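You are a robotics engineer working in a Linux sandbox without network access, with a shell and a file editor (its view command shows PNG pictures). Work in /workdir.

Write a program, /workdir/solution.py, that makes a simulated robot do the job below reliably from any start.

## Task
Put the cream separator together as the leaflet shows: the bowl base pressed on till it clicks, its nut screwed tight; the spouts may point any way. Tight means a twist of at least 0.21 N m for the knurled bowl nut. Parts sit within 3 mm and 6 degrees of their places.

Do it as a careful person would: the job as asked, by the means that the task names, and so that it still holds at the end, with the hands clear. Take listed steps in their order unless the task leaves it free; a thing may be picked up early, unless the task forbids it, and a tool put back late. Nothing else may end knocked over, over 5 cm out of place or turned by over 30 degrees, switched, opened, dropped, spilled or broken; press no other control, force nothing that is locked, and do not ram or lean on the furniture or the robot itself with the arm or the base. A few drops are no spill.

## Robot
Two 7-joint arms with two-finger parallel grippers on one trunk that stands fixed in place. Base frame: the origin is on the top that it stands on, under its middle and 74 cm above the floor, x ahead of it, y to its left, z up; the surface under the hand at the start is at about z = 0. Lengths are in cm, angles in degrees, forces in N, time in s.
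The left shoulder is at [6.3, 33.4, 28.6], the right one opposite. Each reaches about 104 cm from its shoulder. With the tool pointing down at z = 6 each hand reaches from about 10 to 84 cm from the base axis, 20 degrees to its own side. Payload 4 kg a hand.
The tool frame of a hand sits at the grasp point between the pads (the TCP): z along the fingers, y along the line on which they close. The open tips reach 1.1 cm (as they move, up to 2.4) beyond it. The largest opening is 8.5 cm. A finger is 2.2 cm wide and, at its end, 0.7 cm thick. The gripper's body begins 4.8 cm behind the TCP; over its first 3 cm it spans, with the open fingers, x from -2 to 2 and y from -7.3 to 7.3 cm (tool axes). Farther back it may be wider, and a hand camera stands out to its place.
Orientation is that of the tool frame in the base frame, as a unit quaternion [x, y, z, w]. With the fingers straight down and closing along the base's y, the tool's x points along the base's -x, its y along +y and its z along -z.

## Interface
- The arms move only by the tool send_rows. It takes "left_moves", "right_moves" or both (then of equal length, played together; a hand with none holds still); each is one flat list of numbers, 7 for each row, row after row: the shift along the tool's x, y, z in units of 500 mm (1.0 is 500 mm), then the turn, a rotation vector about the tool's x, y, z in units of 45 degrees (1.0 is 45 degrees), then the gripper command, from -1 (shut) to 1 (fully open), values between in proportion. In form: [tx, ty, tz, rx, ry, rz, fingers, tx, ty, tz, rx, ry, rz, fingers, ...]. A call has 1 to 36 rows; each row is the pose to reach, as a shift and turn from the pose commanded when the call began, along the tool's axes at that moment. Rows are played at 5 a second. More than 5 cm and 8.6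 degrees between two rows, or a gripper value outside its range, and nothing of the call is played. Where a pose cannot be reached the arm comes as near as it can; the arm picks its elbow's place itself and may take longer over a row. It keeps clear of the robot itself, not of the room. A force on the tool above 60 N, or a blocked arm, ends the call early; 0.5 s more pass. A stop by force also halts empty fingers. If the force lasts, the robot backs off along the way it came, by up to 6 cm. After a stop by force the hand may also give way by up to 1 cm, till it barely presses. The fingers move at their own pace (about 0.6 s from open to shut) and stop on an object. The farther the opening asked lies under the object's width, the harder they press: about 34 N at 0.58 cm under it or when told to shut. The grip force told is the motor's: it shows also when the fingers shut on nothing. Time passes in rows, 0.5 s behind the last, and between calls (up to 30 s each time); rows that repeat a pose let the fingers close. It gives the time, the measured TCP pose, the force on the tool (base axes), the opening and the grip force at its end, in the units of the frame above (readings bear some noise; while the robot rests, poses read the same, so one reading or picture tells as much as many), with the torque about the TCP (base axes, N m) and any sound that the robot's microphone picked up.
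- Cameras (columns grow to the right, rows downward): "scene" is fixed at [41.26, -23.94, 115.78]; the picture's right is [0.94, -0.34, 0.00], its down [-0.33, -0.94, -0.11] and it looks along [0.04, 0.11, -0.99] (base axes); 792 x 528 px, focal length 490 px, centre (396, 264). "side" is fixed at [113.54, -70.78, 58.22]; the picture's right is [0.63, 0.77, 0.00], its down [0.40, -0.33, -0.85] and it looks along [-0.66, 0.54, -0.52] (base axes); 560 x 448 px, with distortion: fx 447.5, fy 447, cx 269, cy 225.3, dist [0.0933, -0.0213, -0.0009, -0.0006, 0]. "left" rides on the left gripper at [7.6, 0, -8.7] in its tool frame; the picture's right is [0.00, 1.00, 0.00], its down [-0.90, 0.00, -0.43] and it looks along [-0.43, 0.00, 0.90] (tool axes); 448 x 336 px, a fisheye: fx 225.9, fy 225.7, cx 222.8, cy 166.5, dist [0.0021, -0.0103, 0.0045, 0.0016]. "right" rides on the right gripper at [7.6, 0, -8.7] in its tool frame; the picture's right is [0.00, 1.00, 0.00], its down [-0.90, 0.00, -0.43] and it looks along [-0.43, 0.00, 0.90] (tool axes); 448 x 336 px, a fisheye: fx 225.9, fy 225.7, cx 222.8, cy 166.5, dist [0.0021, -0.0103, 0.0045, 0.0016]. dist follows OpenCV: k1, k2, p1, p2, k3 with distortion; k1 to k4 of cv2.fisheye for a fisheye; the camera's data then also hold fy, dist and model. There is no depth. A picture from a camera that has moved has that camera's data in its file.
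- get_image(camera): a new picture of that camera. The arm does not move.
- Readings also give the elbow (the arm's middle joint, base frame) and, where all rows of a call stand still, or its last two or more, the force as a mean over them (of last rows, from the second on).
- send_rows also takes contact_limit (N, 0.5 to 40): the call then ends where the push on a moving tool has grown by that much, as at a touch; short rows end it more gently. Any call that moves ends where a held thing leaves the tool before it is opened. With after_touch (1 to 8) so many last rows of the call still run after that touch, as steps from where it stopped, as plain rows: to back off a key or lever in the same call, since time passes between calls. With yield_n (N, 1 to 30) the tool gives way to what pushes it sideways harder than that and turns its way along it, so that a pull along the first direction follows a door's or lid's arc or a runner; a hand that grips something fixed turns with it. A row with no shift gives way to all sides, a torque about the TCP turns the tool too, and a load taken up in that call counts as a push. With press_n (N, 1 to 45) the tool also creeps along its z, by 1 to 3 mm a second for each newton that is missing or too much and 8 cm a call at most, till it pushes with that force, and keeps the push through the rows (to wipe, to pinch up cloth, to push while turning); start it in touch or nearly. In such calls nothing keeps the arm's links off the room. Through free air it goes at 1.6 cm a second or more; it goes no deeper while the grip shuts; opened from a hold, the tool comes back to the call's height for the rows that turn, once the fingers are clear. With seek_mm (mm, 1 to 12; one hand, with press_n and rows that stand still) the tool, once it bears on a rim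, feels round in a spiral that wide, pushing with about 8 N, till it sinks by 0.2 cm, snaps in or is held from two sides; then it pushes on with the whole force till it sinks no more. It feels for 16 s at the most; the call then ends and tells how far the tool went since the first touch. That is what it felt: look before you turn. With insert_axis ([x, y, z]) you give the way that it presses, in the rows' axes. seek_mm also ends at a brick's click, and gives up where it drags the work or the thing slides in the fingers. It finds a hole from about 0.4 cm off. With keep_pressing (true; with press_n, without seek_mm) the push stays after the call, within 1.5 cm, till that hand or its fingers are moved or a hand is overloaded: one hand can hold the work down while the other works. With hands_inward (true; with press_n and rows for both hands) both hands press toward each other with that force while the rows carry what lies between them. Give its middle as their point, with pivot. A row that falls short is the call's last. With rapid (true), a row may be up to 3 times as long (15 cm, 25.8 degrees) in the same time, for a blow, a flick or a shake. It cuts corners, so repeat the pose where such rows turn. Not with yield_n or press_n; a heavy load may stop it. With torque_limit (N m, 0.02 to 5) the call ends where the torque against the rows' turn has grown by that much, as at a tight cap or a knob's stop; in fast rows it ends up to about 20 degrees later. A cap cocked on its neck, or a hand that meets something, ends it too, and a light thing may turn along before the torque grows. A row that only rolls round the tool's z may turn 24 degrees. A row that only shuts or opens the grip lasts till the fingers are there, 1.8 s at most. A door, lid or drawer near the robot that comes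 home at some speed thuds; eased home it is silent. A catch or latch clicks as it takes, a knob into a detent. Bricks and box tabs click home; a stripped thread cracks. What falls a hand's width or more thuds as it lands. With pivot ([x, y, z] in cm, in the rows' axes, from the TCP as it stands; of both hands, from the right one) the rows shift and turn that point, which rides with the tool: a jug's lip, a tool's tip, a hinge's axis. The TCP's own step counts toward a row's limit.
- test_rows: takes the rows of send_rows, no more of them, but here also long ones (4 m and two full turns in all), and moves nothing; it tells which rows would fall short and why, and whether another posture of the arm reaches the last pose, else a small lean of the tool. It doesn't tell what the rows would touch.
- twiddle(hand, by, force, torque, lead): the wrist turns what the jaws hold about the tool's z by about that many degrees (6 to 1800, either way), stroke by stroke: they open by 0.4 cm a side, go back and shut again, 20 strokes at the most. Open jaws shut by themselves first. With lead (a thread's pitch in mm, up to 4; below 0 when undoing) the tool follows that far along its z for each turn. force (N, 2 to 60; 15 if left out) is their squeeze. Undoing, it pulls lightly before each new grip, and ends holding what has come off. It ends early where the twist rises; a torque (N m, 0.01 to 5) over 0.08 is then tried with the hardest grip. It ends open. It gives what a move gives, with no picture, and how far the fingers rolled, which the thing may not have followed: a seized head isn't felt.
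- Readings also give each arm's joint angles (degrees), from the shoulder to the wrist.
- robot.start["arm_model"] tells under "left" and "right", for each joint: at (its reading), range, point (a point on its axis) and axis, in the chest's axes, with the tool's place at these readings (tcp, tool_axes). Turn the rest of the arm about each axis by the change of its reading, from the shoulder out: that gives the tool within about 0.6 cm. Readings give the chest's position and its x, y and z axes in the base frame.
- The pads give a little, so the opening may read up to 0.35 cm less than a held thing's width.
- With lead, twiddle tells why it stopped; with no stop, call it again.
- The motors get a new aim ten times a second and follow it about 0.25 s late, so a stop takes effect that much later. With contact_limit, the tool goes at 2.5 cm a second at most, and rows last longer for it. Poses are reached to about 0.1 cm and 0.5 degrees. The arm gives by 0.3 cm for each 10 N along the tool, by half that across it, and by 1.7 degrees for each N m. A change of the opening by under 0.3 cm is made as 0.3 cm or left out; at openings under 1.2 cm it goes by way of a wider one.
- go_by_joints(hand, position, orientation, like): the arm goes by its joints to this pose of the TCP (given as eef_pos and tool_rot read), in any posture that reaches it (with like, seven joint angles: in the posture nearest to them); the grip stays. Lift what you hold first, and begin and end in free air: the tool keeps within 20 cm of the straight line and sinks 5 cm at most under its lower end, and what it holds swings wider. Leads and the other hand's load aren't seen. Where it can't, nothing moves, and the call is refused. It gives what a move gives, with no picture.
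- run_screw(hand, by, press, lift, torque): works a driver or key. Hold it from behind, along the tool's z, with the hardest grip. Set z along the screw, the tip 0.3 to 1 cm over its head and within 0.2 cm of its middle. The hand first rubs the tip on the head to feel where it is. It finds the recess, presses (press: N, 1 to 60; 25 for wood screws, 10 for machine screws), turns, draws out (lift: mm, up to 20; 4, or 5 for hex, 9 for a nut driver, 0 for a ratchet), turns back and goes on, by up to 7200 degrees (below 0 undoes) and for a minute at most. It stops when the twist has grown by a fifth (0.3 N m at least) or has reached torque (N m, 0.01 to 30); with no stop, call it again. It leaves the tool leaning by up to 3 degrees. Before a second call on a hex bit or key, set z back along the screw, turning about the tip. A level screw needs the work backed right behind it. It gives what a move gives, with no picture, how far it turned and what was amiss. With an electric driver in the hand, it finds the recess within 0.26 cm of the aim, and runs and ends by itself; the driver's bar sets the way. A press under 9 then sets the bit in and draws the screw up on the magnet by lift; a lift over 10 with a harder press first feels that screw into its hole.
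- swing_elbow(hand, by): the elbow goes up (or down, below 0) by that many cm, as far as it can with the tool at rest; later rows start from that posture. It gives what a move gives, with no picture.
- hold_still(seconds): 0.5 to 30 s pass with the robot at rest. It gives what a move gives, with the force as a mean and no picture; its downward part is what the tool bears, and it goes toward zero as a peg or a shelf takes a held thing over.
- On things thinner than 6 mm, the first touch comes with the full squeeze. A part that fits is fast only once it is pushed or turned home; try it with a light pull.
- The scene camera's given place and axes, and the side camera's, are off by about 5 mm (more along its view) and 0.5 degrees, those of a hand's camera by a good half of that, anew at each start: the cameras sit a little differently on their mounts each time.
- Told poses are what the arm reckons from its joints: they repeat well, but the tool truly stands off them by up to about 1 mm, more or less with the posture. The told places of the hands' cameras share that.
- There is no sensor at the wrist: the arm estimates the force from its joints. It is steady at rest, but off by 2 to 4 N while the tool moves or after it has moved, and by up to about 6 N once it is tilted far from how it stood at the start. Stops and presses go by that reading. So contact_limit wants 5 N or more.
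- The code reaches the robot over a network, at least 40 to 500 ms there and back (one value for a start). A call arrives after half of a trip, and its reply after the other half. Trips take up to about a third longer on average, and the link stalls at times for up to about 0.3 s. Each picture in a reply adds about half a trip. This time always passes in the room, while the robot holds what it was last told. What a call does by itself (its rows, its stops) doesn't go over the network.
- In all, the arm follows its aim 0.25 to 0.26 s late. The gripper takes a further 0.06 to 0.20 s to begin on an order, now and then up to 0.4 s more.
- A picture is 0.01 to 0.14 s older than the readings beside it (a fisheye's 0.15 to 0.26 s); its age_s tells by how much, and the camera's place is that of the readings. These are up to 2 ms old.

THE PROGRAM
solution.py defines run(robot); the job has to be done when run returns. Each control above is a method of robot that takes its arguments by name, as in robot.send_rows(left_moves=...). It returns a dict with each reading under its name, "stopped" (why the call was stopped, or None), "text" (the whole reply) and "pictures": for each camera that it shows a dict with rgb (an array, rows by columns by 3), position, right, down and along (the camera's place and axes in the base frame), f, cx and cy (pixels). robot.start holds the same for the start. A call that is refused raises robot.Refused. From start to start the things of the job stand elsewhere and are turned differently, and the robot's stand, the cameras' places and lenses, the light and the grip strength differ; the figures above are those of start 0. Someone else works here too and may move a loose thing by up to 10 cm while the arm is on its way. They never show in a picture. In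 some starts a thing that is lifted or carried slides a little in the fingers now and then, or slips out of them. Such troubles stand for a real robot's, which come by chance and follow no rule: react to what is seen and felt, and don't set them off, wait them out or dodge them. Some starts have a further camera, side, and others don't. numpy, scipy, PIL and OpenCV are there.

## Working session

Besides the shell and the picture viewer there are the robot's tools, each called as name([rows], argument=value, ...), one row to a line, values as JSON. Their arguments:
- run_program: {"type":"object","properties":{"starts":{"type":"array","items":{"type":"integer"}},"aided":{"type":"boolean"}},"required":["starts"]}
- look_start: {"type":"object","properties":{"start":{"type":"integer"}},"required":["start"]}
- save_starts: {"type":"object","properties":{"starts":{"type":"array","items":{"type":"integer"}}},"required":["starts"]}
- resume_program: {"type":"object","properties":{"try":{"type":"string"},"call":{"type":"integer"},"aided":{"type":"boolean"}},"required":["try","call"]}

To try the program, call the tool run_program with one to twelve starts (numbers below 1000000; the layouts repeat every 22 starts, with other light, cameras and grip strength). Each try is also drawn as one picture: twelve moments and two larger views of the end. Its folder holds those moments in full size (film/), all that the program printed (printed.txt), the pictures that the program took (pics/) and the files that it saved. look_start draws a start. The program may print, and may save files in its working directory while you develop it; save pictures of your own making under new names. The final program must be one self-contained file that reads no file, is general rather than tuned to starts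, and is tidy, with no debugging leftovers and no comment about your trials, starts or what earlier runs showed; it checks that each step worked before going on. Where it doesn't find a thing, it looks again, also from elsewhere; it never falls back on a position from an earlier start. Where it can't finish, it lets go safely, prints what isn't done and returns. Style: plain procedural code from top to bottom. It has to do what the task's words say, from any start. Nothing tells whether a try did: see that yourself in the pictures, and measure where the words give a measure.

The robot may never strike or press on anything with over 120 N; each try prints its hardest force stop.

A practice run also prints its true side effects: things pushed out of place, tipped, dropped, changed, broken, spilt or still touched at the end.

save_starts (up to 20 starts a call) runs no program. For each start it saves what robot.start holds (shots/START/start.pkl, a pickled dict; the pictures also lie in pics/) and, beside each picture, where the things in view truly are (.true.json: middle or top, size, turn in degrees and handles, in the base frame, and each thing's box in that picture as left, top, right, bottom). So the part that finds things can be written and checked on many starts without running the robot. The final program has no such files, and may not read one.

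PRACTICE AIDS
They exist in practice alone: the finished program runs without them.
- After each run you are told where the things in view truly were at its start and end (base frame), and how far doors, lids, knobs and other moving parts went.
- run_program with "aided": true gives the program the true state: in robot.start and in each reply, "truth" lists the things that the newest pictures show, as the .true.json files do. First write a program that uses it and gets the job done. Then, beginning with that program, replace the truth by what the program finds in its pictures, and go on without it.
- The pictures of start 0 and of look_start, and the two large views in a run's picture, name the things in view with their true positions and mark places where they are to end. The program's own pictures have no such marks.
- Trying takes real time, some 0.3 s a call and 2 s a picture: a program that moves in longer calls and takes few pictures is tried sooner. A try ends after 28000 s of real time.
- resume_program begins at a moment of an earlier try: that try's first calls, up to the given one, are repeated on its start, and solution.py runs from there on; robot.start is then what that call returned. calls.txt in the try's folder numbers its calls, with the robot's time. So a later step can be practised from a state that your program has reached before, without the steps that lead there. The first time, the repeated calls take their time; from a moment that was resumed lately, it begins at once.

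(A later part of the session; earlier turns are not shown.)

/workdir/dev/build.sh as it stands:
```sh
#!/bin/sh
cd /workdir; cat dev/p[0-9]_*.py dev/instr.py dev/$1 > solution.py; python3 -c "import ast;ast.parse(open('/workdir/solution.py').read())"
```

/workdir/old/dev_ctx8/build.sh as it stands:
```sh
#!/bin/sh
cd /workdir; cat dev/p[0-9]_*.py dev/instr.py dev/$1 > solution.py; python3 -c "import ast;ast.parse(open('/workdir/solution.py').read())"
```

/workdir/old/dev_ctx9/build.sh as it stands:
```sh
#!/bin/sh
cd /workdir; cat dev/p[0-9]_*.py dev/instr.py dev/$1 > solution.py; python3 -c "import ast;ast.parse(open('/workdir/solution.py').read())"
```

View /workdir/runs/035_start176/film.png

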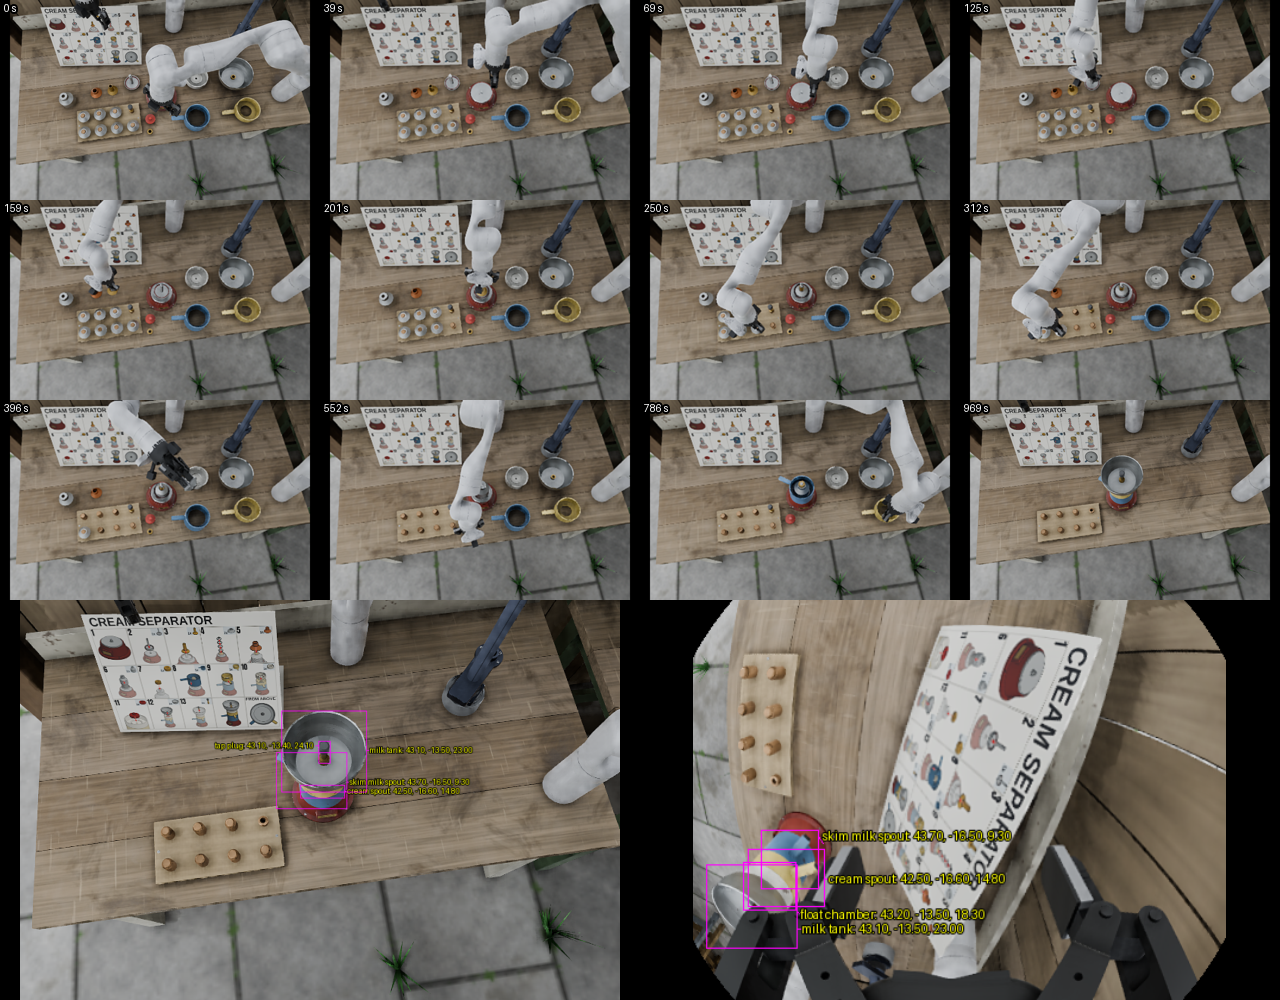

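```bash
cd /workdir; for s in 170 171 172 173 174 175 176 177 178 179; do python3 - $s <<'E'
import sys
L=[l.split() for l in open('/workdir/runs/035_start%s/calls.txt'%sys.argv[1])]
s=''
prev=0
for l in L:
    c={'send_rows':'.','get_image':'I','twiddle':'T','go_by_joints':'J'}.get(l[3],'?')
    s+=c
print(sys.argv[1], s.count('I'), s.count('J')); print(s)
E
done; ls runs/035_start176/pics | wc -l; ls runs/035_start176/pics | grep png | tr '\n' ' '; cat tmp/mont.py
```

```text
170 114 0
...I.I.I.I.I.I.I..I.I.I.I.I.I.I.I.I.I.I.I.I.I.I.I....I..I.........I.I.I....I..I.........I.I.I....I..I........I.I.I....I..I........I.I.I....I..I........I.I.I....I..I........I.I.I....I..I........I.I.I....I..I........I.I.I....I..I........I.I.I....I..I.........I.I.I....I..I.........I.I.I....I..I....T..T..T...I.I.I....I..I.........I.I.I....I..I........I.I.I....I..I........I.I.I....I..I.......I.I.I....I..I.......I.I.I....I..I........I.I.I.I.
171 118 0
...I.I.I.I.I.I.I..I.I.I.I.I.I.I.I.I.I.I.I.I.I....I..I.........I.I.I....I..I.........I.I.I....I..I........I.I.I....I..I........I.I.I....I..I........I.I.I....I..I........I.I.I....I..I........I.I.I....I..I........I.I.I....I..I........I.I.I....I...I.I.I.I.I....I..I.........I.I.I....I..I.........I.I.I....I..I....T.T..T...I.I.I....I..I.........I.I.I....I..I........I.I.I....I..I.......I.I.I....I..I.......I.I.I....I..I.......I.I.I....I..I........I.I.I.I.
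172 112 0
...I.I.I.I.I.I.I..I.I.I.I.I.I.I.I.I.I.I.I.I.I....I..I........I.I.I....I..I.........I.I.I....I..I........I.I.I....I..I........I.I.I....I..I........I.I.I....I..I........I.I.I....I..I........I.I.I....I..I........I.I.I....I..I........I.I.I....I..I.........I.I.I....I..I.........I.I.I....I..I......T.T..T...I.I.I....I..I.........I.I.I....I..I........I.I.I....I..I........I.I.I....I..I.......I.I.I....I..I.......I.I.I....I..I........I.I.I.I.
173 115 0
...I.I.I.I.I.I.I..I.I.I.I.I.I.I.I.I.I.I.I.I.I....I..I.........I.I.I....I..I.........I.I.I....I..I........I.I.I....I..I........I.I.I....I..I........I.I.I....I..I........I.I.I....I..I........I.I.I....I..I........I.I.I....I..I........I.I.I....I..I.........I.I.I....I..I.........I.I.I....I..I....T..T..T...I.I.I....I..I.........I.I.I....I..I........I.I.I....I..I.......I.I.I....I..I.......I..I.I....I..I.......I.I.I.I..I.I....I..I........I.I.I.I.
174 112 0
...I.I.I.I.I.I.I..I.I.I.I.I.I.I.I.I.I.I.I.I.I....I..I.........I.I.I....I..I.........I.I.I....I..I........I.I.I....I..I........I.I.I....I..I........I.I.I....I..I........I.I.I....I..I........I.I.I....I..I........I.I.I....I..I........I.I.I....I..I.........I.I.I....I..I.........I.I.I....I..I....T.T..T...I.I.I....I..I.........I.I.I....I..I........I.I.I....I..I........I.I.I....I..I.......I.I.I....I..I.......I.I.I....I..I........I.I.I.I.
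175 112 0
...I.I.I.I.I.I.I..I.I.I.I.I.I.I.I.I..I.I.I.I.I....I..I.........I.I.I....I..I.........I.I.I....I..I........I.I.I....I..I........I.I.I....I..I........I.I.I....I..I........I.I.I....I..I........I.I.I....I..I........I.I.I....I..I........I.I.I....I..I.........I.I.I....I..I.........I.I.I....I..I....T..T..T...I.I.I....I..I.........I.I.I....I..I........I.I.I....I..I.......I.I.I....I..I.......I.I.I....I..I.......I.I.I....I..I........I.I.I.I.
176 123 0
...I.I.I.I.I.I.I..I.I.I.I.I.I.I.I.I.I.I.I.I.I....I..I.........I.I.I....I..I.........I.I.I....I..I........I.I.I....I..I........I.I.I....I..I........I.I.I....I..I........I.I.I....I..I........I.I.I....I...I.I.I.I.I....I...I........I..I........I..I.I....I..I........I.I.I....I..I.........I.I.I....I..I.........I.I.I....I..I....T..T..T...I.I.I....I..I.........I.I.I....I..I........I.I.I....I..I.......I.I.I....I..I........I..I.I....I..I.......I.I.I.I..I.I....I..I........I.I.I.I.
177 112 0
....I.I.I.I.I.I.I..I.I.I.I.I.I...I.I.I..I.I.I.I.I....I..I.........I.I.I....I..I.........I.I.I....I..I........I.I.I....I..I........I.I.I....I..I........I.I.I....I..I........I.I.I....I..I........I.I.I....I..I........I.I.I....I..I........I.I.I....I..I.........I.I.I....I..I.........I..I.I....I..I....T..T..T...I.I.I....I..I.........I.I.I....I..I........I.I.I....I..I.......I.I.I....I..I.......I.I.I....I..I.......I.I.I....I..I........I.I.I.I.
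178 112 0
...I.I.I.I.I.I.I..I.I.I.I.I.I.I.I.I.I.I.I.I.I....I..I........I.I.I....I..I.........I.I.I....I..I........I.I.I....I..I........I.I.I....I..I........I.I.I....I..I........I.I.I....I..I........I.I.I....I..I........I.I.I....I..I........I.I.I....I..I.........I.I.I....I..I.........I.I.I....I..I....T..T..T...I.I.I....I..I.........I.I.I....I..I........I.I.I....I..I.......I.I.I....I..I.......I.I.I....I..I.......I.I.I....I..I........I.I.I.I.
179 112 0
....I.I.I.I.I.I.I..I.I.I.I.I.I.I.I.I..I.I.I.I.I....I..I........I.I.I....I..I.........I.I.I....I..I........I.I.I....I..I........I.I.I....I..I........I.I.I....I..I........I.I.I....I..I........I.I.I....I..I........I..I.I....I..I........I.I.I....I..I.........I.I.I....I..I.........I..I.I....I..I....T..T..T...I.I.I....I..I.........I.I.I....I..I........I.I.I....I..I.......I.I.I....I..I.......I.I.I....I..I.......I.I.I....I..I........I.I.I.I.
254
000_left.png 000_right.png 000_scene.png 000_side.png 006_scene.png 009_left.png 011_left.png 014_left.png 016_left.png 019_left.png 021_left.png 025_right.png 028_right.png 030_right.png 033_right.png 035_right.png 038_right.png 040_right.png 043_right.png 045_right.png 048_right.png 050_right.png 052_right.png 055_right.png 057_right.png 063_right.png 066_right.png 078_right.png 081_right.png 083_right.png 089_right.png 092_right.png 104_right.png 106_right.png 109_right.png 114_right.png 118_right.png 128_right.png 130_right.png 132_right.png 138_right.png 141_right.png 151_right.png 154_right.png 156_right.png 161_right.png 165_right.png 174_right.png 177_right.png 179_right.png 184_right.png 187_right.png 197_right.png 200_right.png 202_right.png 207_right.png 210_right.png 220_right.png 222_right.png 224_right.png 230_right.png 234_right.png 236_right.png 238_right.png 241_right.png 243_right.png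 248_right.png 253_right.png 263_left.png 266_left.png 275_left.png 279_right.png 281_right.png 286_right.png 289_right.png 299_right.png 301_right.png 303_right.png 308_right.png 311_right.png 322_right.png 324_right.png 326_right.png 331_right.png 335_right.png 345_right.png 347_right.png 350_right.png 355_right.png 358_right.png 376_right.png 378_right.png 380_right.png 385_right.png 388_right.png 398_right.png 401_right.png 403_right.png 408_right.png 411_right.png 420_right.png 422_right.png 424_right.png 429_right.png 433_right.png 441_right.png 443_right.png 445_right.png 450_right.png 453_right.png 462_right.png 466_left.png 468_left.png 473_left.png 476_left.png 484_left.png 486_left.png 488_left.png 490_left.png 494_right.png 496_right.png 501_right.png 504_right.png 513_right.png 515_right.png 517_right.png 519_right.png import sys,pickle,cv2,numpy as np,glob
def mont(ims,cols,k=1):
    ims=[cv2.resize(i,None,fx=k,fy=k,interpolation=cv2.INTER_CUBIC) if k!=1 else i for i in ims]
    h=max(i.shape[0] for i in ims); w=max(i.shape[1] for i in ims)
    ims=[np.pad(i,((0,h-i.shape[0]),(0,w-i.shape[1]),(0,0))) for i in ims]
    while len(ims)%cols: ims.append(np.zeros_like(ims[0]))
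    return np.vstack([np.hstack(ims[i:i+cols]) for i in range(0,len(ims),cols)])
if __name__=='__main__':
    out,cols,k=sys.argv[1],int(sys.argv[2]),float(sys.argv[3])
    ims=[]
    for f in sys.argv[4:]:
        if f.endswith('.pkl'): im=pickle.load(open(f,'rb'))['pic']['rgb'][...,::-1].copy()
        else: im=cv2.imread(f)
        cv2.putText(im,f.split('/')[-1][:-4],(4,14),0,.45,(0,255,255),1)
        ims.append(im)
    cv2.imwrite(out,mont(ims,cols,k))
```

```bash
cd /workdir; P=runs/035_start176/pics; python3 tmp/mont.py tmp/m1.png 4 0.75 $P/224_right.png $P/230_right.png $P/234_right.png $P/236_right.png $P/241_right.png $P/248_right.png $P/253_right.png $P/263_left.png $P/266_left.png $P/275_left.png $P/484_left.png $P/486_left.png $P/488_left.png $P/490_left.png $P/494_right.png $P/496_right.png; ls runs/035_start171/pics | grep png | sed -n 66,84p | tr '\n' ' '; echo; ls runs/035_start173/pics | grep png | tail -16 | tr '\n' ' '
```

```text
256_right.png 259_right.png 269_right.png 271_right.png 273_right.png 278_right.png 283_right.png 285_right.png 287_right.png 289_right.png 291_right.png 296_right.png 300_right.png 310_right.png 312_right.png 314_right.png 320_right.png 323_right.png 334_right.png 
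432_left.png 434_left.png 439_left.png 443_left.png 451_left.png 453_left.png 455_left.png 457_left.png 460_right.png 462_right.png 467_right.png 471_right.png 480_right.png 482_right.png 484_right.png 486_right.png 
```

View /workdir/tmp/m1.png

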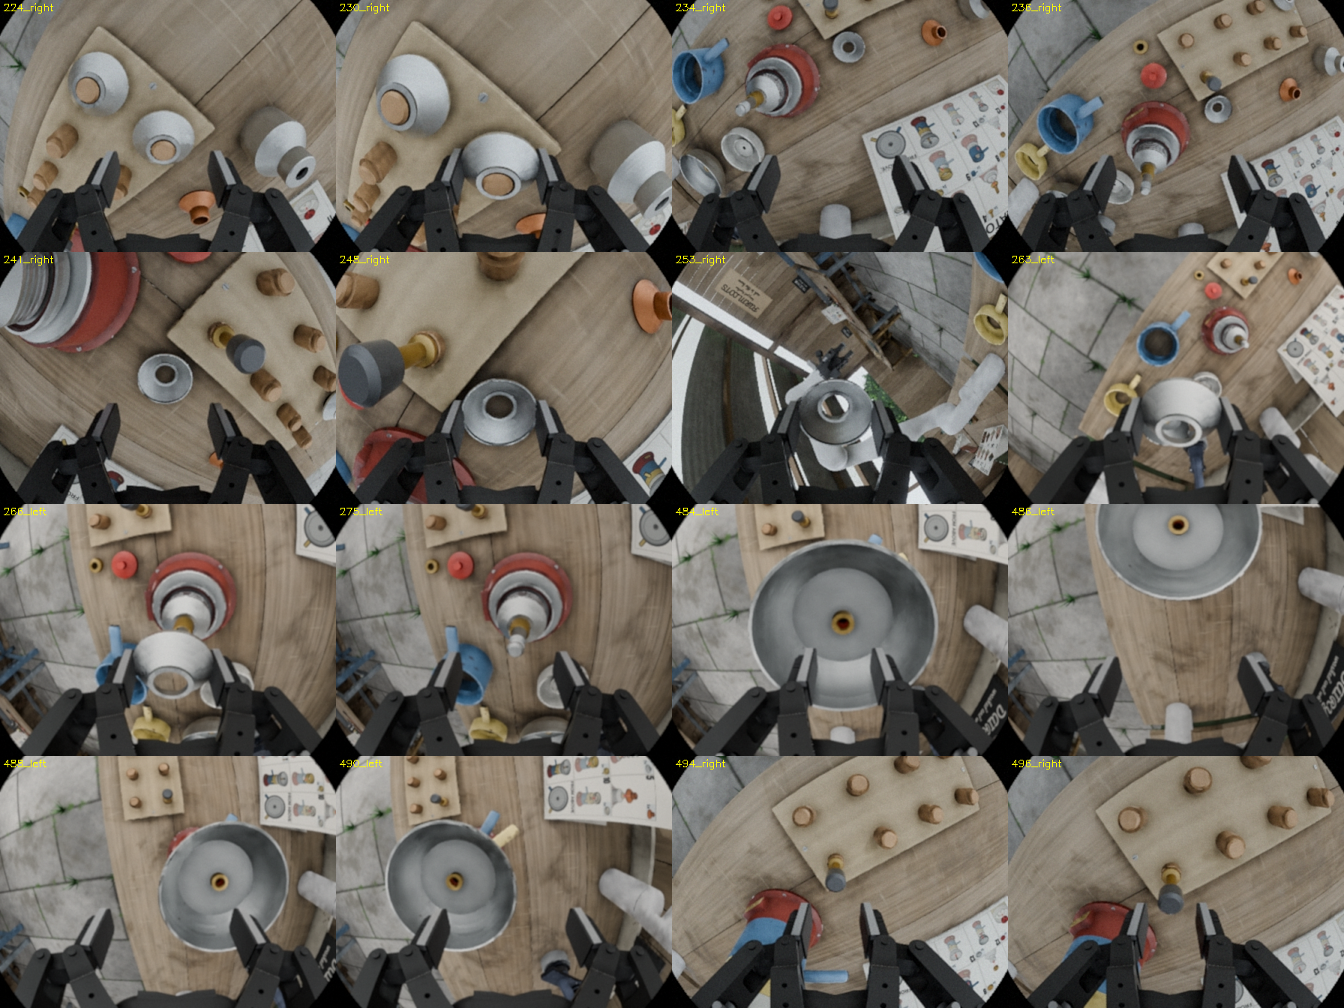

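```bash
cd /workdir; P=runs/035_start171/pics; python3 tmp/mont.py tmp/m1.png 4 0.75 $P/273_right.png $P/278_right.png $P/283_right.png $P/285_right.png $P/289_right.png $P/296_right.png $P/300_right.png $P/310_right.png; python3 tmp/mont.py tmp/m2.png 5 0.5 $(for s in 170 171 172 173 174 175 176 177 178 179; do ls runs/035_start$s/pics/*.png | tail -2 | head -1; done)
```

```text
(no output)
```

View /workdir/tmp/m1.png

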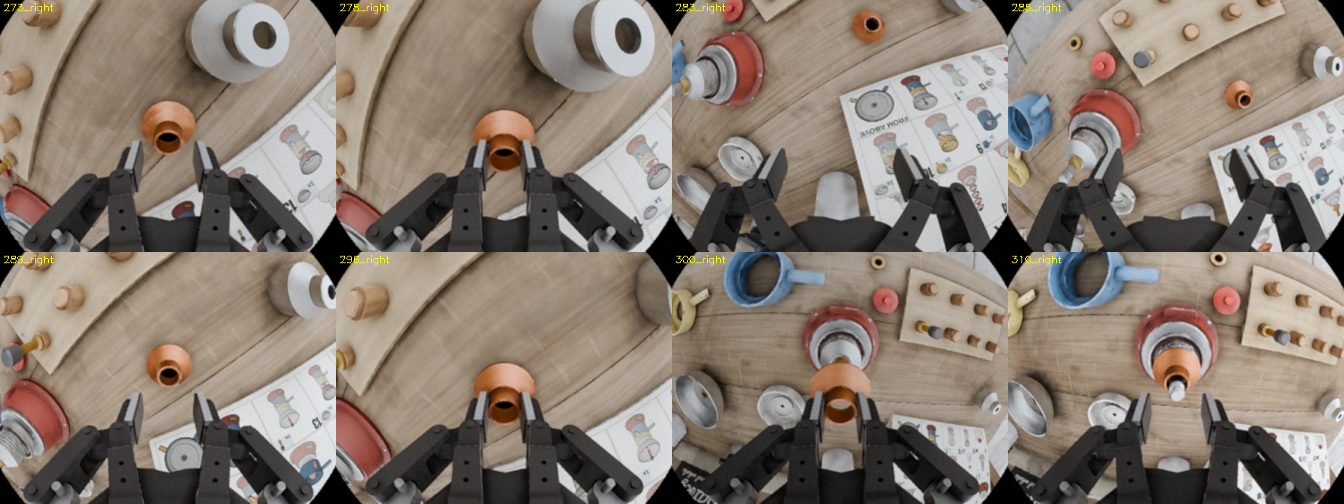

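View /workdir/tmp/m2.png

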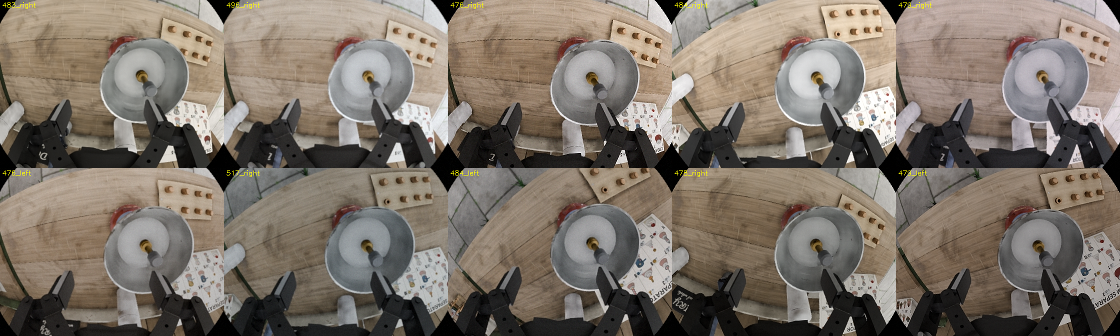

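run_program(starts=[180,181,182,183,184,185,186,187,188,189])

```text
start 180: the program ran to its end; ended at 945 s after 442 calls; force stops 0; side effects: none; picture: runs/036_start180/film.png
truly, at the start (base frame, cm): bowl distributor middle [55.6, -35.7, 3.0], turned 123.0 degrees; bowl disc middle [79.2, -30.7, 3.5], turned 135.0 degrees; bowl disc middle [73.9, -25.4, 3.5], turned 135.0 degrees; bowl disc middle [68.6, -20.1, 3.5], turned 135.0 degrees; bowl disc middle [63.3, -14.8, 3.5], turned 135.0 degrees; bowl disc middle [73.9, -36.1, 3.5], turned 135.0 degrees; bowl disc middle [68.6, -30.8, 3.5], turned 135.0 degrees; bowl disc middle [63.3, -25.5, 3.5], turned 135.0 degrees; necked disc middle [62.0, -41.1, 1.7], turned 159.0 degrees; bowl hood middle [76.9, -46.5, 3.9], turned 113.0 degrees; skim milk spout middle [44.9, 2.8, 3.7], turned -45.0 degrees; cream spout middle [30.8, 16.5, 2.4], turned -45.0 degrees; float chamber middle [26.2, -3.8, 1.7], turned 132.0 degrees; milk float middle [53.6, -8.9, 1.2], turned 135.0 degrees; milk tank middle [13.2, 10.4, 3.6], turned 137.0 degrees; tap plug middle [58.0, -20.2, 5.1], turned 135.0 degrees
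truly, at the end (base frame, cm): bowl distributor middle [43.1, -13.4, 10.7], turned 154.0 degrees; bowl disc middle [43.2, -13.4, 11.8], turned 164.0 degrees; bowl disc middle [43.2, -13.4, 10.8], turned 167.0 degrees; bowl disc middle [43.2, -13.4, 9.8], turned 163.0 degrees; bowl disc middle [43.2, -13.4, 8.8], turned 73.0 degrees; bowl disc middle [43.2, -13.4, 11.3], turned 164.0 degrees; bowl disc middle [43.2, -13.4, 10.3], turned 168.0 degrees; bowl disc middle [43.2, -13.4, 9.3], turned 163.0 degrees; necked disc middle [43.1, -13.4, 13.0], turned -165.0 degrees; bowl hood middle [43.1, -13.4, 11.6], turned 152.0 degrees; skim milk spout middle [43.5, -16.5, 9.3], turned -83.0 degrees; cream spout middle [41.9, -16.4, 14.8], turned -113.0 degrees; float chamber middle [43.2, -13.4, 18.3], turned 119.0 degrees; milk float middle [43.1, -13.4, 18.7], turned 151.0 degrees; milk tank middle [43.1, -13.5, 23.0], turned 157.0 degrees; tap plug middle [43.1, -13.5, 24.1], turned 149.0 degrees
The separator is put together.

start 181: the program ran to its end; ended at 895 s after 434 calls; force stops 0; side effects: none; picture: runs/036_start181/film.png
truly, at the start (base frame, cm): bowl distributor middle [30.8, -55.3, 3.0], turned 100.0 degrees; bowl disc middle [54.3, -67.7, 3.5], turned 90.0 degrees; bowl disc middle [54.3, -60.2, 3.5], turned 90.0 degrees; bowl disc middle [54.3, -52.7, 3.5], turned 90.0 degrees; bowl disc middle [54.3, -45.2, 3.5], turned 90.0 degrees; bowl disc middle [46.7, -67.7, 3.5], turned 90.0 degrees; bowl disc middle [46.7, -60.2, 3.5], turned 90.0 degrees; bowl disc middle [46.7, -52.7, 3.5], turned 90.0 degrees; necked disc middle [32.6, -63.2, 1.7], turned 91.0 degrees; bowl hood middle [35.4, -74.5, 3.9], turned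 62.0 degrees; skim milk spout middle [53.2, -17.3, 3.7], turned -98.0 degrees; cream spout middle [55.3, 3.8, 2.4], turned -84.0 degrees; float chamber middle [23.1, -23.9, 1.7], turned 70.0 degrees; milk float middle [52.1, -35.2, 1.2], turned 93.0 degrees; milk tank middle [31.1, 4.4, 3.6], turned 99.0 degrees; tap plug middle [46.7, -45.2, 5.1], turned 90.0 degrees
truly, at the end (base frame, cm): bowl distributor middle [41.0, -30.1, 10.7], turned 148.0 degrees; bowl disc middle [41.0, -30.0, 11.8], turned 136.0 degrees; bowl disc middle [41.0, -30.0, 10.8], turned 155.0 degrees; bowl disc middle [41.0, -30.0, 9.8], turned 142.0 degrees; bowl disc middle [41.0, -30.1, 8.8], turned 50.0 degrees; bowl disc middle [41.0, -30.0, 11.3], turned 142.0 degrees; bowl disc middle [41.0, -30.0, 10.3], turned 137.0 degrees; bowl disc middle [41.0, -30.1, 9.3], turned 143.0 degrees; necked disc middle [40.9, -30.0, 13.0], turned 149.0 degrees; bowl hood middle [41.0, -30.0, 11.6], turned 122.0 degrees; skim milk spout middle [39.1, -32.5, 9.3], turned -127.0 degrees; cream spout middle [39.0, -32.5, 14.8], turned -129.0 degrees; float chamber middle [41.1, -30.1, 18.3], turned -28.0 degrees; milk float middle [41.1, -30.0, 18.7], turned 102.0 degrees; milk tank middle [41.1, -30.0, 23.0], turned 48.0 degrees; tap plug middle [41.0, -30.0, 24.1], turned 111.0 degrees
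The separator is put together.

start 182: the program ran to its end; ended at 1088 s after 438 calls; force stops 0; side effects: none; picture: runs/036_start182/film.png
truly, at the start (base frame, cm): bowl distributor middle [30.2, -49.6, 3.0], turned 78.0 degrees; bowl disc middle [49.3, -62.8, 3.5], turned 90.0 degrees; bowl disc middle [49.3, -55.3, 3.5], turned 90.0 degrees; bowl disc middle [49.3, -47.8, 3.5], turned 90.0 degrees; bowl disc middle [49.3, -40.3, 3.5], turned 90.0 degrees; bowl disc middle [41.7, -62.8, 3.5], turned 90.0 degrees; bowl disc middle [41.7, -55.3, 3.5], turned 90.0 degrees; bowl disc middle [41.7, -47.8, 3.5], turned 90.0 degrees; necked disc middle [32.4, -59.2, 1.7], turned 99.0 degrees; bowl hood middle [29.3, -67.9, 3.9], turned 96.0 degrees; skim milk spout middle [48.9, -13.3, 3.7], turned -104.0 degrees; cream spout middle [47.9, 11.0, 2.4], turned -86.0 degrees; float chamber middle [22.9, -13.9, 1.7], turned 116.0 degrees; milk float middle [47.1, -30.7, 1.2], turned 82.0 degrees; milk tank middle [30.7, 12.0, 3.6], turned 91.0 degrees; tap plug middle [41.7, -40.3, 5.1], turned 90.0 degrees
truly, at the end (base frame, cm): bowl distributor middle [36.0, -25.0, 10.7], turned 126.0 degrees; bowl disc middle [36.1, -25.0, 11.8], turned 142.0 degrees; bowl disc middle [36.1, -25.0, 10.8], turned 161.0 degrees; bowl disc middle [36.1, -25.0, 9.8], turned 146.0 degrees; bowl disc middle [36.1, -25.0, 8.8], turned 154.0 degrees; bowl disc middle [36.1, -25.0, 11.3], turned 149.0 degrees; bowl disc middle [36.1, -25.0, 10.3], turned 149.0 degrees; bowl disc middle [36.1, -25.0, 9.3], turned 149.0 degrees; necked disc middle [36.1, -25.0, 13.0], turned 174.0 degrees; bowl hood middle [36.0, -25.0, 11.6], turned 167.0 degrees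; skim milk spout middle [34.1, -27.5, 9.3], turned -126.0 degrees; cream spout middle [34.1, -27.4, 14.8], turned -128.0 degrees; float chamber middle [36.0, -25.0, 18.3], turned 83.0 degrees; milk float middle [36.0, -25.1, 18.7], turned 94.0 degrees; milk tank middle [35.9, -25.2, 23.0], turned 38.0 degrees; tap plug middle [35.9, -25.2, 24.1], turned 131.0 degrees
The separator is put together.

start 183: the program ran to its end; ended at 997 s after 433 calls; force stops 0; side effects: none; picture: runs/036_start183/film.png
truly, at the start (base frame, cm): bowl distributor middle [33.3, -53.2, 3.0], turned 93.0 degrees; bowl disc middle [54.3, -67.8, 3.5], turned 90.0 degrees; bowl disc middle [54.3, -60.3, 3.5], turned 90.0 degrees; bowl disc middle [54.3, -52.8, 3.5], turned 90.0 degrees; bowl disc middle [54.3, -45.3, 3.5], turned 90.0 degrees; bowl disc middle [46.7, -67.8, 3.5], turned 90.0 degrees; bowl disc middle [46.7, -60.3, 3.5], turned 90.0 degrees; bowl disc middle [46.7, -52.8, 3.5], turned 90.0 degrees; necked disc middle [33.2, -64.2, 1.7], turned 77.0 degrees; bowl hood middle [37.3, -73.6, 3.9], turned 111.0 degrees; skim milk spout middle [54.5, -18.1, 3.7], turned -94.0 degrees; cream spout middle [53.4, 7.5, 2.4], turned -89.0 degrees; float chamber middle [34.5, -11.4, 1.7], turned 84.0 degrees; milk float middle [52.3, -36.2, 1.2], turned 70.0 degrees; milk tank middle [34.9, 8.0, 3.6], turned 112.0 degrees; tap plug middle [46.7, -45.3, 5.1], turned 90.0 degrees
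truly, at the end (base frame, cm): bowl distributor middle [41.1, -30.0, 10.7], turned 134.0 degrees; bowl disc middle [41.1, -30.0, 11.8], turned 133.0 degrees; bowl disc middle [41.1, -30.0, 10.8], turned 154.0 degrees; bowl disc middle [41.0, -30.0, 9.8], turned 140.0 degrees; bowl disc middle [41.0, -30.0, 8.8], turned 52.0 degrees; bowl disc middle [41.1, -30.0, 11.3], turned 139.0 degrees; bowl disc middle [41.1, -30.0, 10.3], turned 139.0 degrees; bowl disc middle [41.0, -30.0, 9.3], turned 50.0 degrees; necked disc middle [41.1, -30.1, 13.0], turned 133.0 degrees; bowl hood middle [41.0, -30.0, 11.6], turned 169.0 degrees; skim milk spout middle [39.1, -32.4, 9.3], turned -128.0 degrees; cream spout middle [39.2, -32.4, 14.8], turned -125.0 degrees; float chamber middle [41.1, -29.9, 18.3], turned 38.0 degrees; milk float middle [41.0, -30.0, 18.7], turned 79.0 degrees; milk tank middle [41.0, -30.0, 23.0], turned 63.0 degrees; tap plug middle [41.0, -30.0, 24.1], turned 112.0 degrees
The separator is put together.

start 184: the program ran to its end; ended at 968 s after 434 calls; force stops 0; side effects: none; picture: runs/036_start184/film.png
truly, at the start (base frame, cm): bowl distributor middle [32.0, -54.7, 3.0], turned 87.0 degrees; bowl disc middle [54.3, -67.7, 3.5], turned 90.0 degrees; bowl disc middle [54.3, -60.2, 3.5], turned 90.0 degrees; bowl disc middle [54.3, -52.7, 3.5], turned 90.0 degrees; bowl disc middle [54.3, -45.2, 3.5], turned 90.0 degrees; bowl disc middle [46.7, -67.7, 3.5], turned 90.0 degrees; bowl disc middle [46.7, -60.2, 3.5], turned 90.0 degrees; bowl disc middle [46.7, -52.7, 3.5], turned 90.0 degrees; necked disc middle [36.5, -62.6, 1.7], turned 73.0 degrees; bowl hood middle [34.8, -72.6, 3.9], turned 58.0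 degrees; skim milk spout middle [53.3, -18.5, 3.7], turned -91.0 degrees; cream spout middle [50.6, 9.0, 2.4], turned -93.0 degrees; float chamber middle [31.8, -18.3, 1.7], turned 118.0 degrees; milk float middle [51.7, -37.0, 1.2], turned 87.0 degrees; milk tank middle [30.1, 8.2, 3.6], turned 78.0 degrees; tap plug middle [46.7, -45.2, 5.1], turned 90.0 degrees
truly, at the end (base frame, cm): bowl distributor middle [41.0, -30.0, 10.7], turned 131.0 degrees; bowl disc middle [40.9, -30.0, 11.8], turned 132.0 degrees; bowl disc middle [40.9, -30.0, 10.8], turned 154.0 degrees; bowl disc middle [40.9, -30.0, 9.8], turned 142.0 degrees; bowl disc middle [40.9, -30.0, 8.8], turned 52.0 degrees; bowl disc middle [40.9, -30.0, 11.3], turned 141.0 degrees; bowl disc middle [40.9, -30.0, 10.3], turned 136.0 degrees; bowl disc middle [40.9, -30.0, 9.3], turned 52.0 degrees; necked disc middle [41.0, -30.0, 13.0], turned 121.0 degrees; bowl hood middle [41.0, -30.1, 11.6], turned 114.0 degrees; skim milk spout middle [39.2, -32.5, 9.3], turned -126.0 degrees; cream spout middle [38.9, -32.2, 14.8], turned -133.0 degrees; float chamber middle [41.0, -30.0, 18.3], turned 77.0 degrees; milk float middle [41.0, -30.0, 18.7], turned 97.0 degrees; milk tank middle [40.9, -30.0, 23.0], turned 27.0 degrees; tap plug middle [40.9, -30.0, 24.1], turned 111.0 degrees
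The separator is put together.

start 185: the program ran to its end; ended at 884 s after 451 calls; force stops 0; side effects: none; picture: runs/036_start185/film.png
truly, at the start (base frame, cm): bowl distributor middle [37.5, -35.2, 3.0], turned 101.0 degrees; bowl disc middle [79.2, -30.7, 3.5], turned 135.0 degrees; bowl disc middle [73.9, -25.4, 3.5], turned 135.0 degrees; bowl disc middle [68.6, -20.1, 3.5], turned 135.0 degrees; bowl disc middle [63.3, -14.8, 3.5], turned 135.0 degrees; bowl disc middle [73.9, -36.1, 3.5], turned 135.0 degrees; bowl disc middle [68.6, -30.8, 3.5], turned 135.0 degrees; bowl disc middle [63.3, -25.5, 3.5], turned 135.0 degrees; necked disc middle [45.5, -45.1, 1.7], turned 165.0 degrees; bowl hood middle [70.1, -48.6, 3.9], turned 146.0 degrees; skim milk spout middle [44.0, 3.9, 3.7], turned -43.0 degrees; cream spout middle [31.4, 18.9, 2.4], turned -45.0 degrees; float chamber middle [29.2, -4.1, 1.7], turned 124.0 degrees; milk float middle [53.6, -8.8, 1.2], turned 148.0 degrees; milk tank middle [15.3, 7.4, 3.6], turned 128.0 degrees; tap plug middle [58.0, -20.2, 5.1], turned 135.0 degrees
truly, at the end (base frame, cm): bowl distributor middle [43.2, -13.5, 10.7], turned 133.0 degrees; bowl disc middle [43.1, -13.4, 11.8], turned 166.0 degrees; bowl disc middle [43.1, -13.4, 10.8], turned 164.0 degrees; bowl disc middle [43.1, -13.4, 9.8], turned 162.0 degrees; bowl disc middle [43.1, -13.4, 8.8], turned 76.0 degrees; bowl disc middle [43.1, -13.4, 11.3], turned 162.0 degrees; bowl disc middle [43.1, -13.4, 10.3], turned 166.0 degrees; bowl disc middle [43.1, -13.4, 9.3], turned 157.0 degrees; necked disc middle [43.1, -13.5, 13.0], turned -150.0 degrees; bowl hood middle [43.2, -13.5, 11.6], turned 178.0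 degrees; skim milk spout middle [43.6, -16.5, 9.3], turned -83.0 degrees; cream spout middle [42.1, -16.3, 14.8], turned -112.0 degrees; float chamber middle [43.1, -13.4, 18.3], turned 55.0 degrees; milk float middle [43.1, -13.3, 18.7], turned 164.0 degrees; milk tank middle [43.1, -13.5, 23.0], turned 80.0 degrees; tap plug middle [43.1, -13.4, 24.1], turned 153.0 degrees
The separator is put together.

start 186: the program ran to its end; ended at 888 s after 431 calls; force stops 0; side effects: none; picture: runs/036_start186/film.png
truly, at the start (base frame, cm): bowl distributor middle [33.1, -49.9, 3.0], turned 76.0 degrees; bowl disc middle [49.3, -62.7, 3.5], turned 90.0 degrees; bowl disc middle [49.3, -55.2, 3.5], turned 90.0 degrees; bowl disc middle [49.3, -47.7, 3.5], turned 90.0 degrees; bowl disc middle [49.3, -40.2, 3.5], turned 90.0 degrees; bowl disc middle [41.7, -62.7, 3.5], turned 90.0 degrees; bowl disc middle [41.7, -55.2, 3.5], turned 90.0 degrees; bowl disc middle [41.7, -47.7, 3.5], turned 90.0 degrees; necked disc middle [30.8, -59.1, 1.7], turned 88.0 degrees; bowl hood middle [31.8, -70.9, 3.9], turned 60.0 degrees; skim milk spout middle [47.7, -12.1, 3.7], turned -96.0 degrees; cream spout middle [48.3, 12.5, 2.4], turned -95.0 degrees; float chamber middle [20.9, -10.7, 1.7], turned 65.0 degrees; milk float middle [46.2, -31.0, 1.2], turned 90.0 degrees; milk tank middle [24.4, 13.0, 3.6], turned 110.0 degrees; tap plug middle [41.7, -40.2, 5.1], turned 90.0 degrees
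truly, at the end (base frame, cm): bowl distributor middle [36.0, -25.0, 10.7], turned 123.0 degrees; bowl disc middle [36.0, -25.0, 11.8], turned 142.0 degrees; bowl disc middle [36.0, -25.0, 10.8], turned 161.0 degrees; bowl disc middle [36.0, -25.0, 9.8], turned 152.0 degrees; bowl disc middle [36.0, -25.0, 8.8], turned 157.0 degrees; bowl disc middle [36.0, -25.0, 11.3], turned 148.0 degrees; bowl disc middle [36.0, -25.0, 10.3], turned 146.0 degrees; bowl disc middle [36.0, -25.0, 9.3], turned 65.0 degrees; necked disc middle [36.0, -24.9, 13.0], turned 151.0 degrees; bowl hood middle [36.0, -25.0, 11.6], turned 132.0 degrees; skim milk spout middle [34.0, -27.3, 9.3], turned -131.0 degrees; cream spout middle [34.0, -27.4, 14.8], turned -130.0 degrees; float chamber middle [36.0, -25.0, 18.3], turned 39.0 degrees; milk float middle [36.0, -25.0, 18.7], turned 102.0 degrees; milk tank middle [36.0, -25.0, 23.0], turned 57.0 degrees; tap plug middle [36.0, -25.0, 24.1], turned 117.0 degrees
The separator is put together.

start 187: the program ran to its end; ended at 930 s after 439 calls; force stops 0; side effects: none; picture: runs/036_start187/film.png
truly, at the start (base frame, cm): bowl distributor middle [17.1, -47.6, 3.0], turned 113.0 degrees; bowl disc middle [44.3, -67.8, 3.5], turned 90.0 degrees; bowl disc middle [44.3, -60.3, 3.5], turned 90.0 degrees; bowl disc middle [44.3, -52.8, 3.5], turned 90.0 degrees; bowl disc middle [44.3, -45.3, 3.5], turned 90.0 degrees; bowl disc middle [36.7, -67.8, 3.5], turned 90.0 degrees; bowl disc middle [36.7, -60.3, 3.5], turned 90.0 degrees; bowl disc middle [36.7, -52.8, 3.5], turned 90.0 degrees; necked disc middle [24.0, -60.2, 1.7], turned 118.0 degrees; bowl hood middle [28.3, -75.8, 3.9], turned 95.0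 degrees; skim milk spout middle [43.6, -19.5, 3.7], turned -102.0 degrees; cream spout middle [38.7, 4.9, 2.4], turned -73.0 degrees; float chamber middle [16.6, -12.3, 1.7], turned 114.0 degrees; milk float middle [41.8, -37.0, 1.2], turned 95.0 degrees; milk tank middle [18.3, 6.4, 3.6], turned 91.0 degrees; tap plug middle [36.7, -45.3, 5.1], turned 90.0 degrees
truly, at the end (base frame, cm): bowl distributor middle [31.0, -30.0, 10.7], turned -173.0 degrees; bowl disc middle [31.0, -29.9, 11.8], turned 145.0 degrees; bowl disc middle [31.0, -30.0, 10.8], turned 144.0 degrees; bowl disc middle [31.0, -30.0, 9.8], turned 151.0 degrees; bowl disc middle [31.0, -30.0, 8.8], turned 142.0 degrees; bowl disc middle [31.0, -30.0, 11.3], turned 145.0 degrees; bowl disc middle [31.0, -30.0, 10.3], turned 144.0 degrees; bowl disc middle [31.0, -30.0, 9.3], turned 142.0 degrees; necked disc middle [30.9, -29.9, 13.0], turned -179.0 degrees; bowl hood middle [30.9, -30.0, 11.6], turned 165.0 degrees; skim milk spout middle [29.0, -32.4, 9.3], turned -129.0 degrees; cream spout middle [29.1, -32.5, 14.8], turned -128.0 degrees; float chamber middle [31.0, -30.0, 18.3], turned 28.0 degrees; milk float middle [31.0, -29.9, 18.7], turned 108.0 degrees; milk tank middle [31.0, -29.9, 23.0], turned 30.0 degrees; tap plug middle [31.0, -30.0, 24.1], turned 118.0 degrees
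The separator is put together.

start 188: the program ran to its end; ended at 991 s after 455 calls; force stops 0; side effects: none; picture: runs/036_start188/film.png
truly, at the start (base frame, cm): bowl distributor middle [43.9, -35.5, 3.0], turned 126.0 degrees; bowl disc middle [75.7, -27.2, 3.5], turned 135.0 degrees; bowl disc middle [70.4, -21.9, 3.5], turned 135.0 degrees; bowl disc middle [65.1, -16.6, 3.5], turned 135.0 degrees; bowl disc middle [59.8, -11.3, 3.5], turned 135.0 degrees; bowl disc middle [70.3, -32.5, 3.5], turned 135.0 degrees; bowl disc middle [65.0, -27.2, 3.5], turned 135.0 degrees; bowl disc middle [59.7, -21.9, 3.5], turned 135.0 degrees; necked disc middle [53.9, -39.2, 1.7], turned 126.0 degrees; bowl hood middle [67.0, -43.7, 3.9], turned 121.0 degrees; skim milk spout middle [42.1, 7.9, 3.7], turned -53.0 degrees; cream spout middle [22.7, 25.5, 2.4], turned -44.0 degrees; float chamber middle [17.0, -7.7, 1.7], turned 122.0 degrees; milk float middle [51.1, -5.8, 1.2], turned 117.0 degrees; milk tank middle [10.2, 13.5, 3.6], turned 139.0 degrees; tap plug middle [54.4, -16.6, 5.1], turned 135.0 degrees
truly, at the end (base frame, cm): bowl distributor middle [39.6, -9.9, 10.7], turned 164.0 degrees; bowl disc middle [39.7, -9.9, 11.8], turned 168.0 degrees; bowl disc middle [39.7, -9.9, 10.8], turned 168.0 degrees; bowl disc middle [39.7, -9.9, 9.8], turned 169.0 degrees; bowl disc middle [39.7, -9.8, 8.8], turned 173.0 degrees; bowl disc middle [39.7, -9.9, 11.3], turned 172.0 degrees; bowl disc middle [39.7, -9.9, 10.3], turned 169.0 degrees; bowl disc middle [39.7, -9.8, 9.3], turned 166.0 degrees; necked disc middle [39.7, -9.9, 13.0], turned -179.0 degrees; bowl hood middle [39.7, -9.9, 11.6], turned 166.0 degrees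; skim milk spout middle [40.1, -13.0, 9.3], turned -81.0 degrees; cream spout middle [40.3, -13.0, 14.8], turned -78.0 degrees; float chamber middle [39.7, -9.9, 18.3], turned 145.0 degrees; milk float middle [39.7, -9.9, 18.7], turned 77.0 degrees; milk tank middle [39.7, -10.0, 23.0], turned 164.0 degrees; tap plug middle [39.7, -10.0, 24.1], turned 151.0 degrees
The separator is put together.

start 189: the program ran to its end; ended at 987 s after 460 calls; force stops 0; side effects: none; picture: runs/036_start189/film.png
truly, at the start (base frame, cm): bowl distributor middle [38.0, -53.7, 3.0], turned 77.0 degrees; bowl disc middle [54.3, -67.7, 3.5], turned 90.0 degrees; bowl disc middle [54.3, -60.2, 3.5], turned 90.0 degrees; bowl disc middle [54.3, -52.7, 3.5], turned 90.0 degrees; bowl disc middle [54.3, -45.2, 3.5], turned 90.0 degrees; bowl disc middle [46.7, -67.7, 3.5], turned 90.0 degrees; bowl disc middle [46.7, -60.2, 3.5], turned 90.0 degrees; bowl disc middle [46.7, -52.7, 3.5], turned 90.0 degrees; necked disc middle [30.9, -63.0, 1.7], turned 53.0 degrees; bowl hood middle [36.7, -76.5, 3.9], turned 113.0 degrees; skim milk spout middle [54.6, -20.4, 3.7], turned -103.0 degrees; cream spout middle [50.6, 6.4, 2.4], turned -87.0 degrees; float chamber middle [24.4, -17.2, 1.7], turned 99.0 degrees; milk float middle [50.8, -36.7, 1.2], turned 87.0 degrees; milk tank middle [27.1, 3.7, 3.6], turned 86.0 degrees; tap plug middle [46.7, -45.2, 5.1], turned 90.0 degrees
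truly, at the end (base frame, cm): bowl distributor middle [41.0, -30.0, 10.7], turned 114.0 degrees; bowl disc middle [41.0, -30.0, 11.8], turned -130.0 degrees; bowl disc middle [41.0, -30.0, 10.8], turned 143.0 degrees; bowl disc middle [41.0, -30.0, 9.8], turned 145.0 degrees; bowl disc middle [41.0, -30.0, 8.8], turned 140.0 degrees; bowl disc middle [41.0, -30.0, 11.3], turned 144.0 degrees; bowl disc middle [41.0, -30.0, 10.3], turned 139.0 degrees; bowl disc middle [41.0, -30.0, 9.3], turned 143.0 degrees; necked disc middle [41.0, -30.0, 13.0], turned 115.0 degrees; bowl hood middle [40.9, -30.0, 11.6], turned 176.0 degrees; skim milk spout middle [39.2, -32.5, 9.3], turned -126.0 degrees; cream spout middle [39.2, -32.6, 14.8], turned -127.0 degrees; float chamber middle [41.0, -30.1, 18.3], turned 48.0 degrees; milk float middle [41.0, -30.0, 18.7], turned 98.0 degrees; milk tank middle [41.0, -30.1, 23.0], turned 29.0 degrees; tap plug middle [41.0, -30.1, 24.1], turned 112.0 degrees
The separator is put together.
```

```bash
cd /workdir; cat > tmp/pat.py <<'E'
import sys,glob,os,re
for d in sorted(glob.glob('/workdir/runs/%s_start*'%sys.argv[1])):
    L=[l.split() for l in open(d+'/calls.txt')]
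    s=''.join({'send_rows':'.','get_image':'I','twiddle':'T','go_by_joints':'J'}.get(l[3],'?') for l in L)
    pics=sorted(f for f in os.listdir(d+'/pics') if f.endswith('png') and not f.startswith('000'))
    # a normal part: I.I....I..I.......I
    t=re.sub(r'\.{1,2}I\.I\.{4}I\.{2}I\.{7,9}I|\.{1,2}I\.I\.{4}I\.{2}I\.{4,6}T\.+T\.+T\.{3}I',lambda m:'p',s)
    out='';k=0
    for c in t:
        if c=='p': k+=5; out+='p'
        elif c=='I': out+='I'; k+=1; last=k
        else: out+=c
        if c=='p': pass
    # picture numbers where something unusual begins
    k=0;marks=[];seen=False;prev='p'
    for c in t:
        if c=='p': k+=5; seen=True
        else:
            if seen and prev=='p' and k<len(pics): marks.append(pics[k][:-4])
            k+=c=='I'
        prev=c
    print(d[-3:], t[t.index('p'):], marks[:-1])
E
python3 tmp/pat.py 035; python3 tmp/pat.py 036
```

```text
170 pppppppppppppppppp.I.I.I. []
171 ppppppppp.I.I....I...I.I.Ippppppppp.I.I.I. ['271_right']
172 pppppppppppppppppp.I.I.I. []
173 ppppppppppppppppp.I.I.Ip.I.I.I. ['453_left']
174 pppppppppppppppppp.I.I.I. []
175 pppppppppppppppppp.I.I.I. []
176 ppppppp.I.I....I...I.I.I.I.I....I...I........I..I........Ippppppppp.I.I.Ip.I.I.I. ['222_right', '486_left']
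177 pppppppppppppppppp.I.I.I. []
178 pppppppppppppppppp.I.I.I. []
179 pppppppppppppppppp.I.I.I. []
180 ppppppppppppppppp.I.I.Ip.I.I.I. ['453_left']
181 pppppppppppppppppp.I.I.I. []
182 pppppppppppppppppp.I.I.I. []
183 pppppppppppppppppp.I.I.I. []
184 ppppppppppppppppp.I.I.I. []
185 pppppppppppppppppp.I.I.I. []
186 pppppppppppppppppp.I.I.I. []
187 p.I.Ippppppppppppppppp.I.I.I. ['083_right']
188 ppppppppp.I.I....I...I.I.Ippppppppp.I.I.I. ['270_right']
189 pppppppp.I.I....I...I.I.I.I.I.I.I.I......I..I........Ippppppppp.I.I.I. ['246_right']
```

```bash
cd /workdir; pick(){ ls runs/036_start$1/pics/*.png | awk -v a="$2" '$0~a{f=1} f' | sed -n "$3"; }; python3 tmp/mont.py tmp/m1.png 5 0.6 $(pick 188 270_right '3p;4p;5p;10p;11p') $(pick 189 246_right '3p;4p;7p;10p;11p;12p;13p;14p') $(pick 187 083_right '1p;3p')
```

```text
(no output)
```

View /workdir/tmp/m1.png

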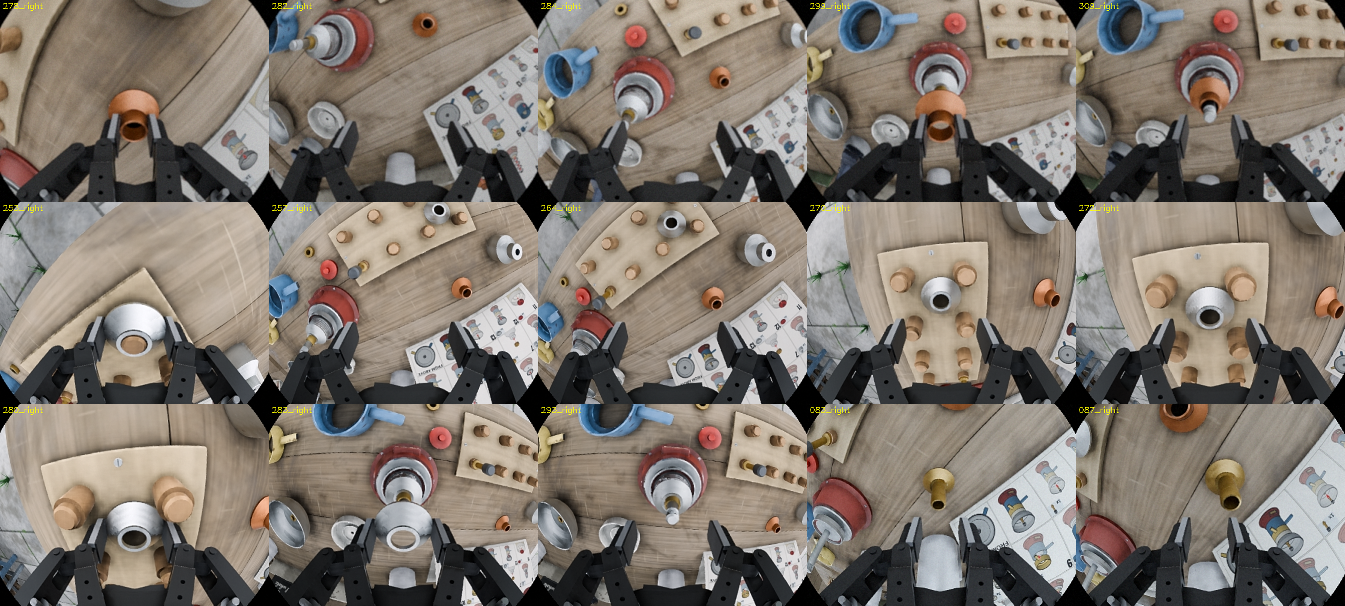

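```bash
cd /workdir; cat > dev/plan.py <<'E'
BOWL = ['base','distributor','disc','necked disc','hood','nut']
UPPER = ['skim spout','cream spout','float chamber','float','tank','tap plug']
PLANS = {200+i: dict(drop=UPPER, skip=BOWL, rows=r) for i, r in enumerate([(3,7),(4,9),(5,10),(6,12),(4,12),(7,14),(3,12)])}
PLANS.update({207+i: dict(drop=['hood','nut'], stop='skim spout', rows=r) for i, r in enumerate([(4,9),(6,12),(5,12)])})
E
sh dev/build.sh e6.py
```

```text
(no output)
```

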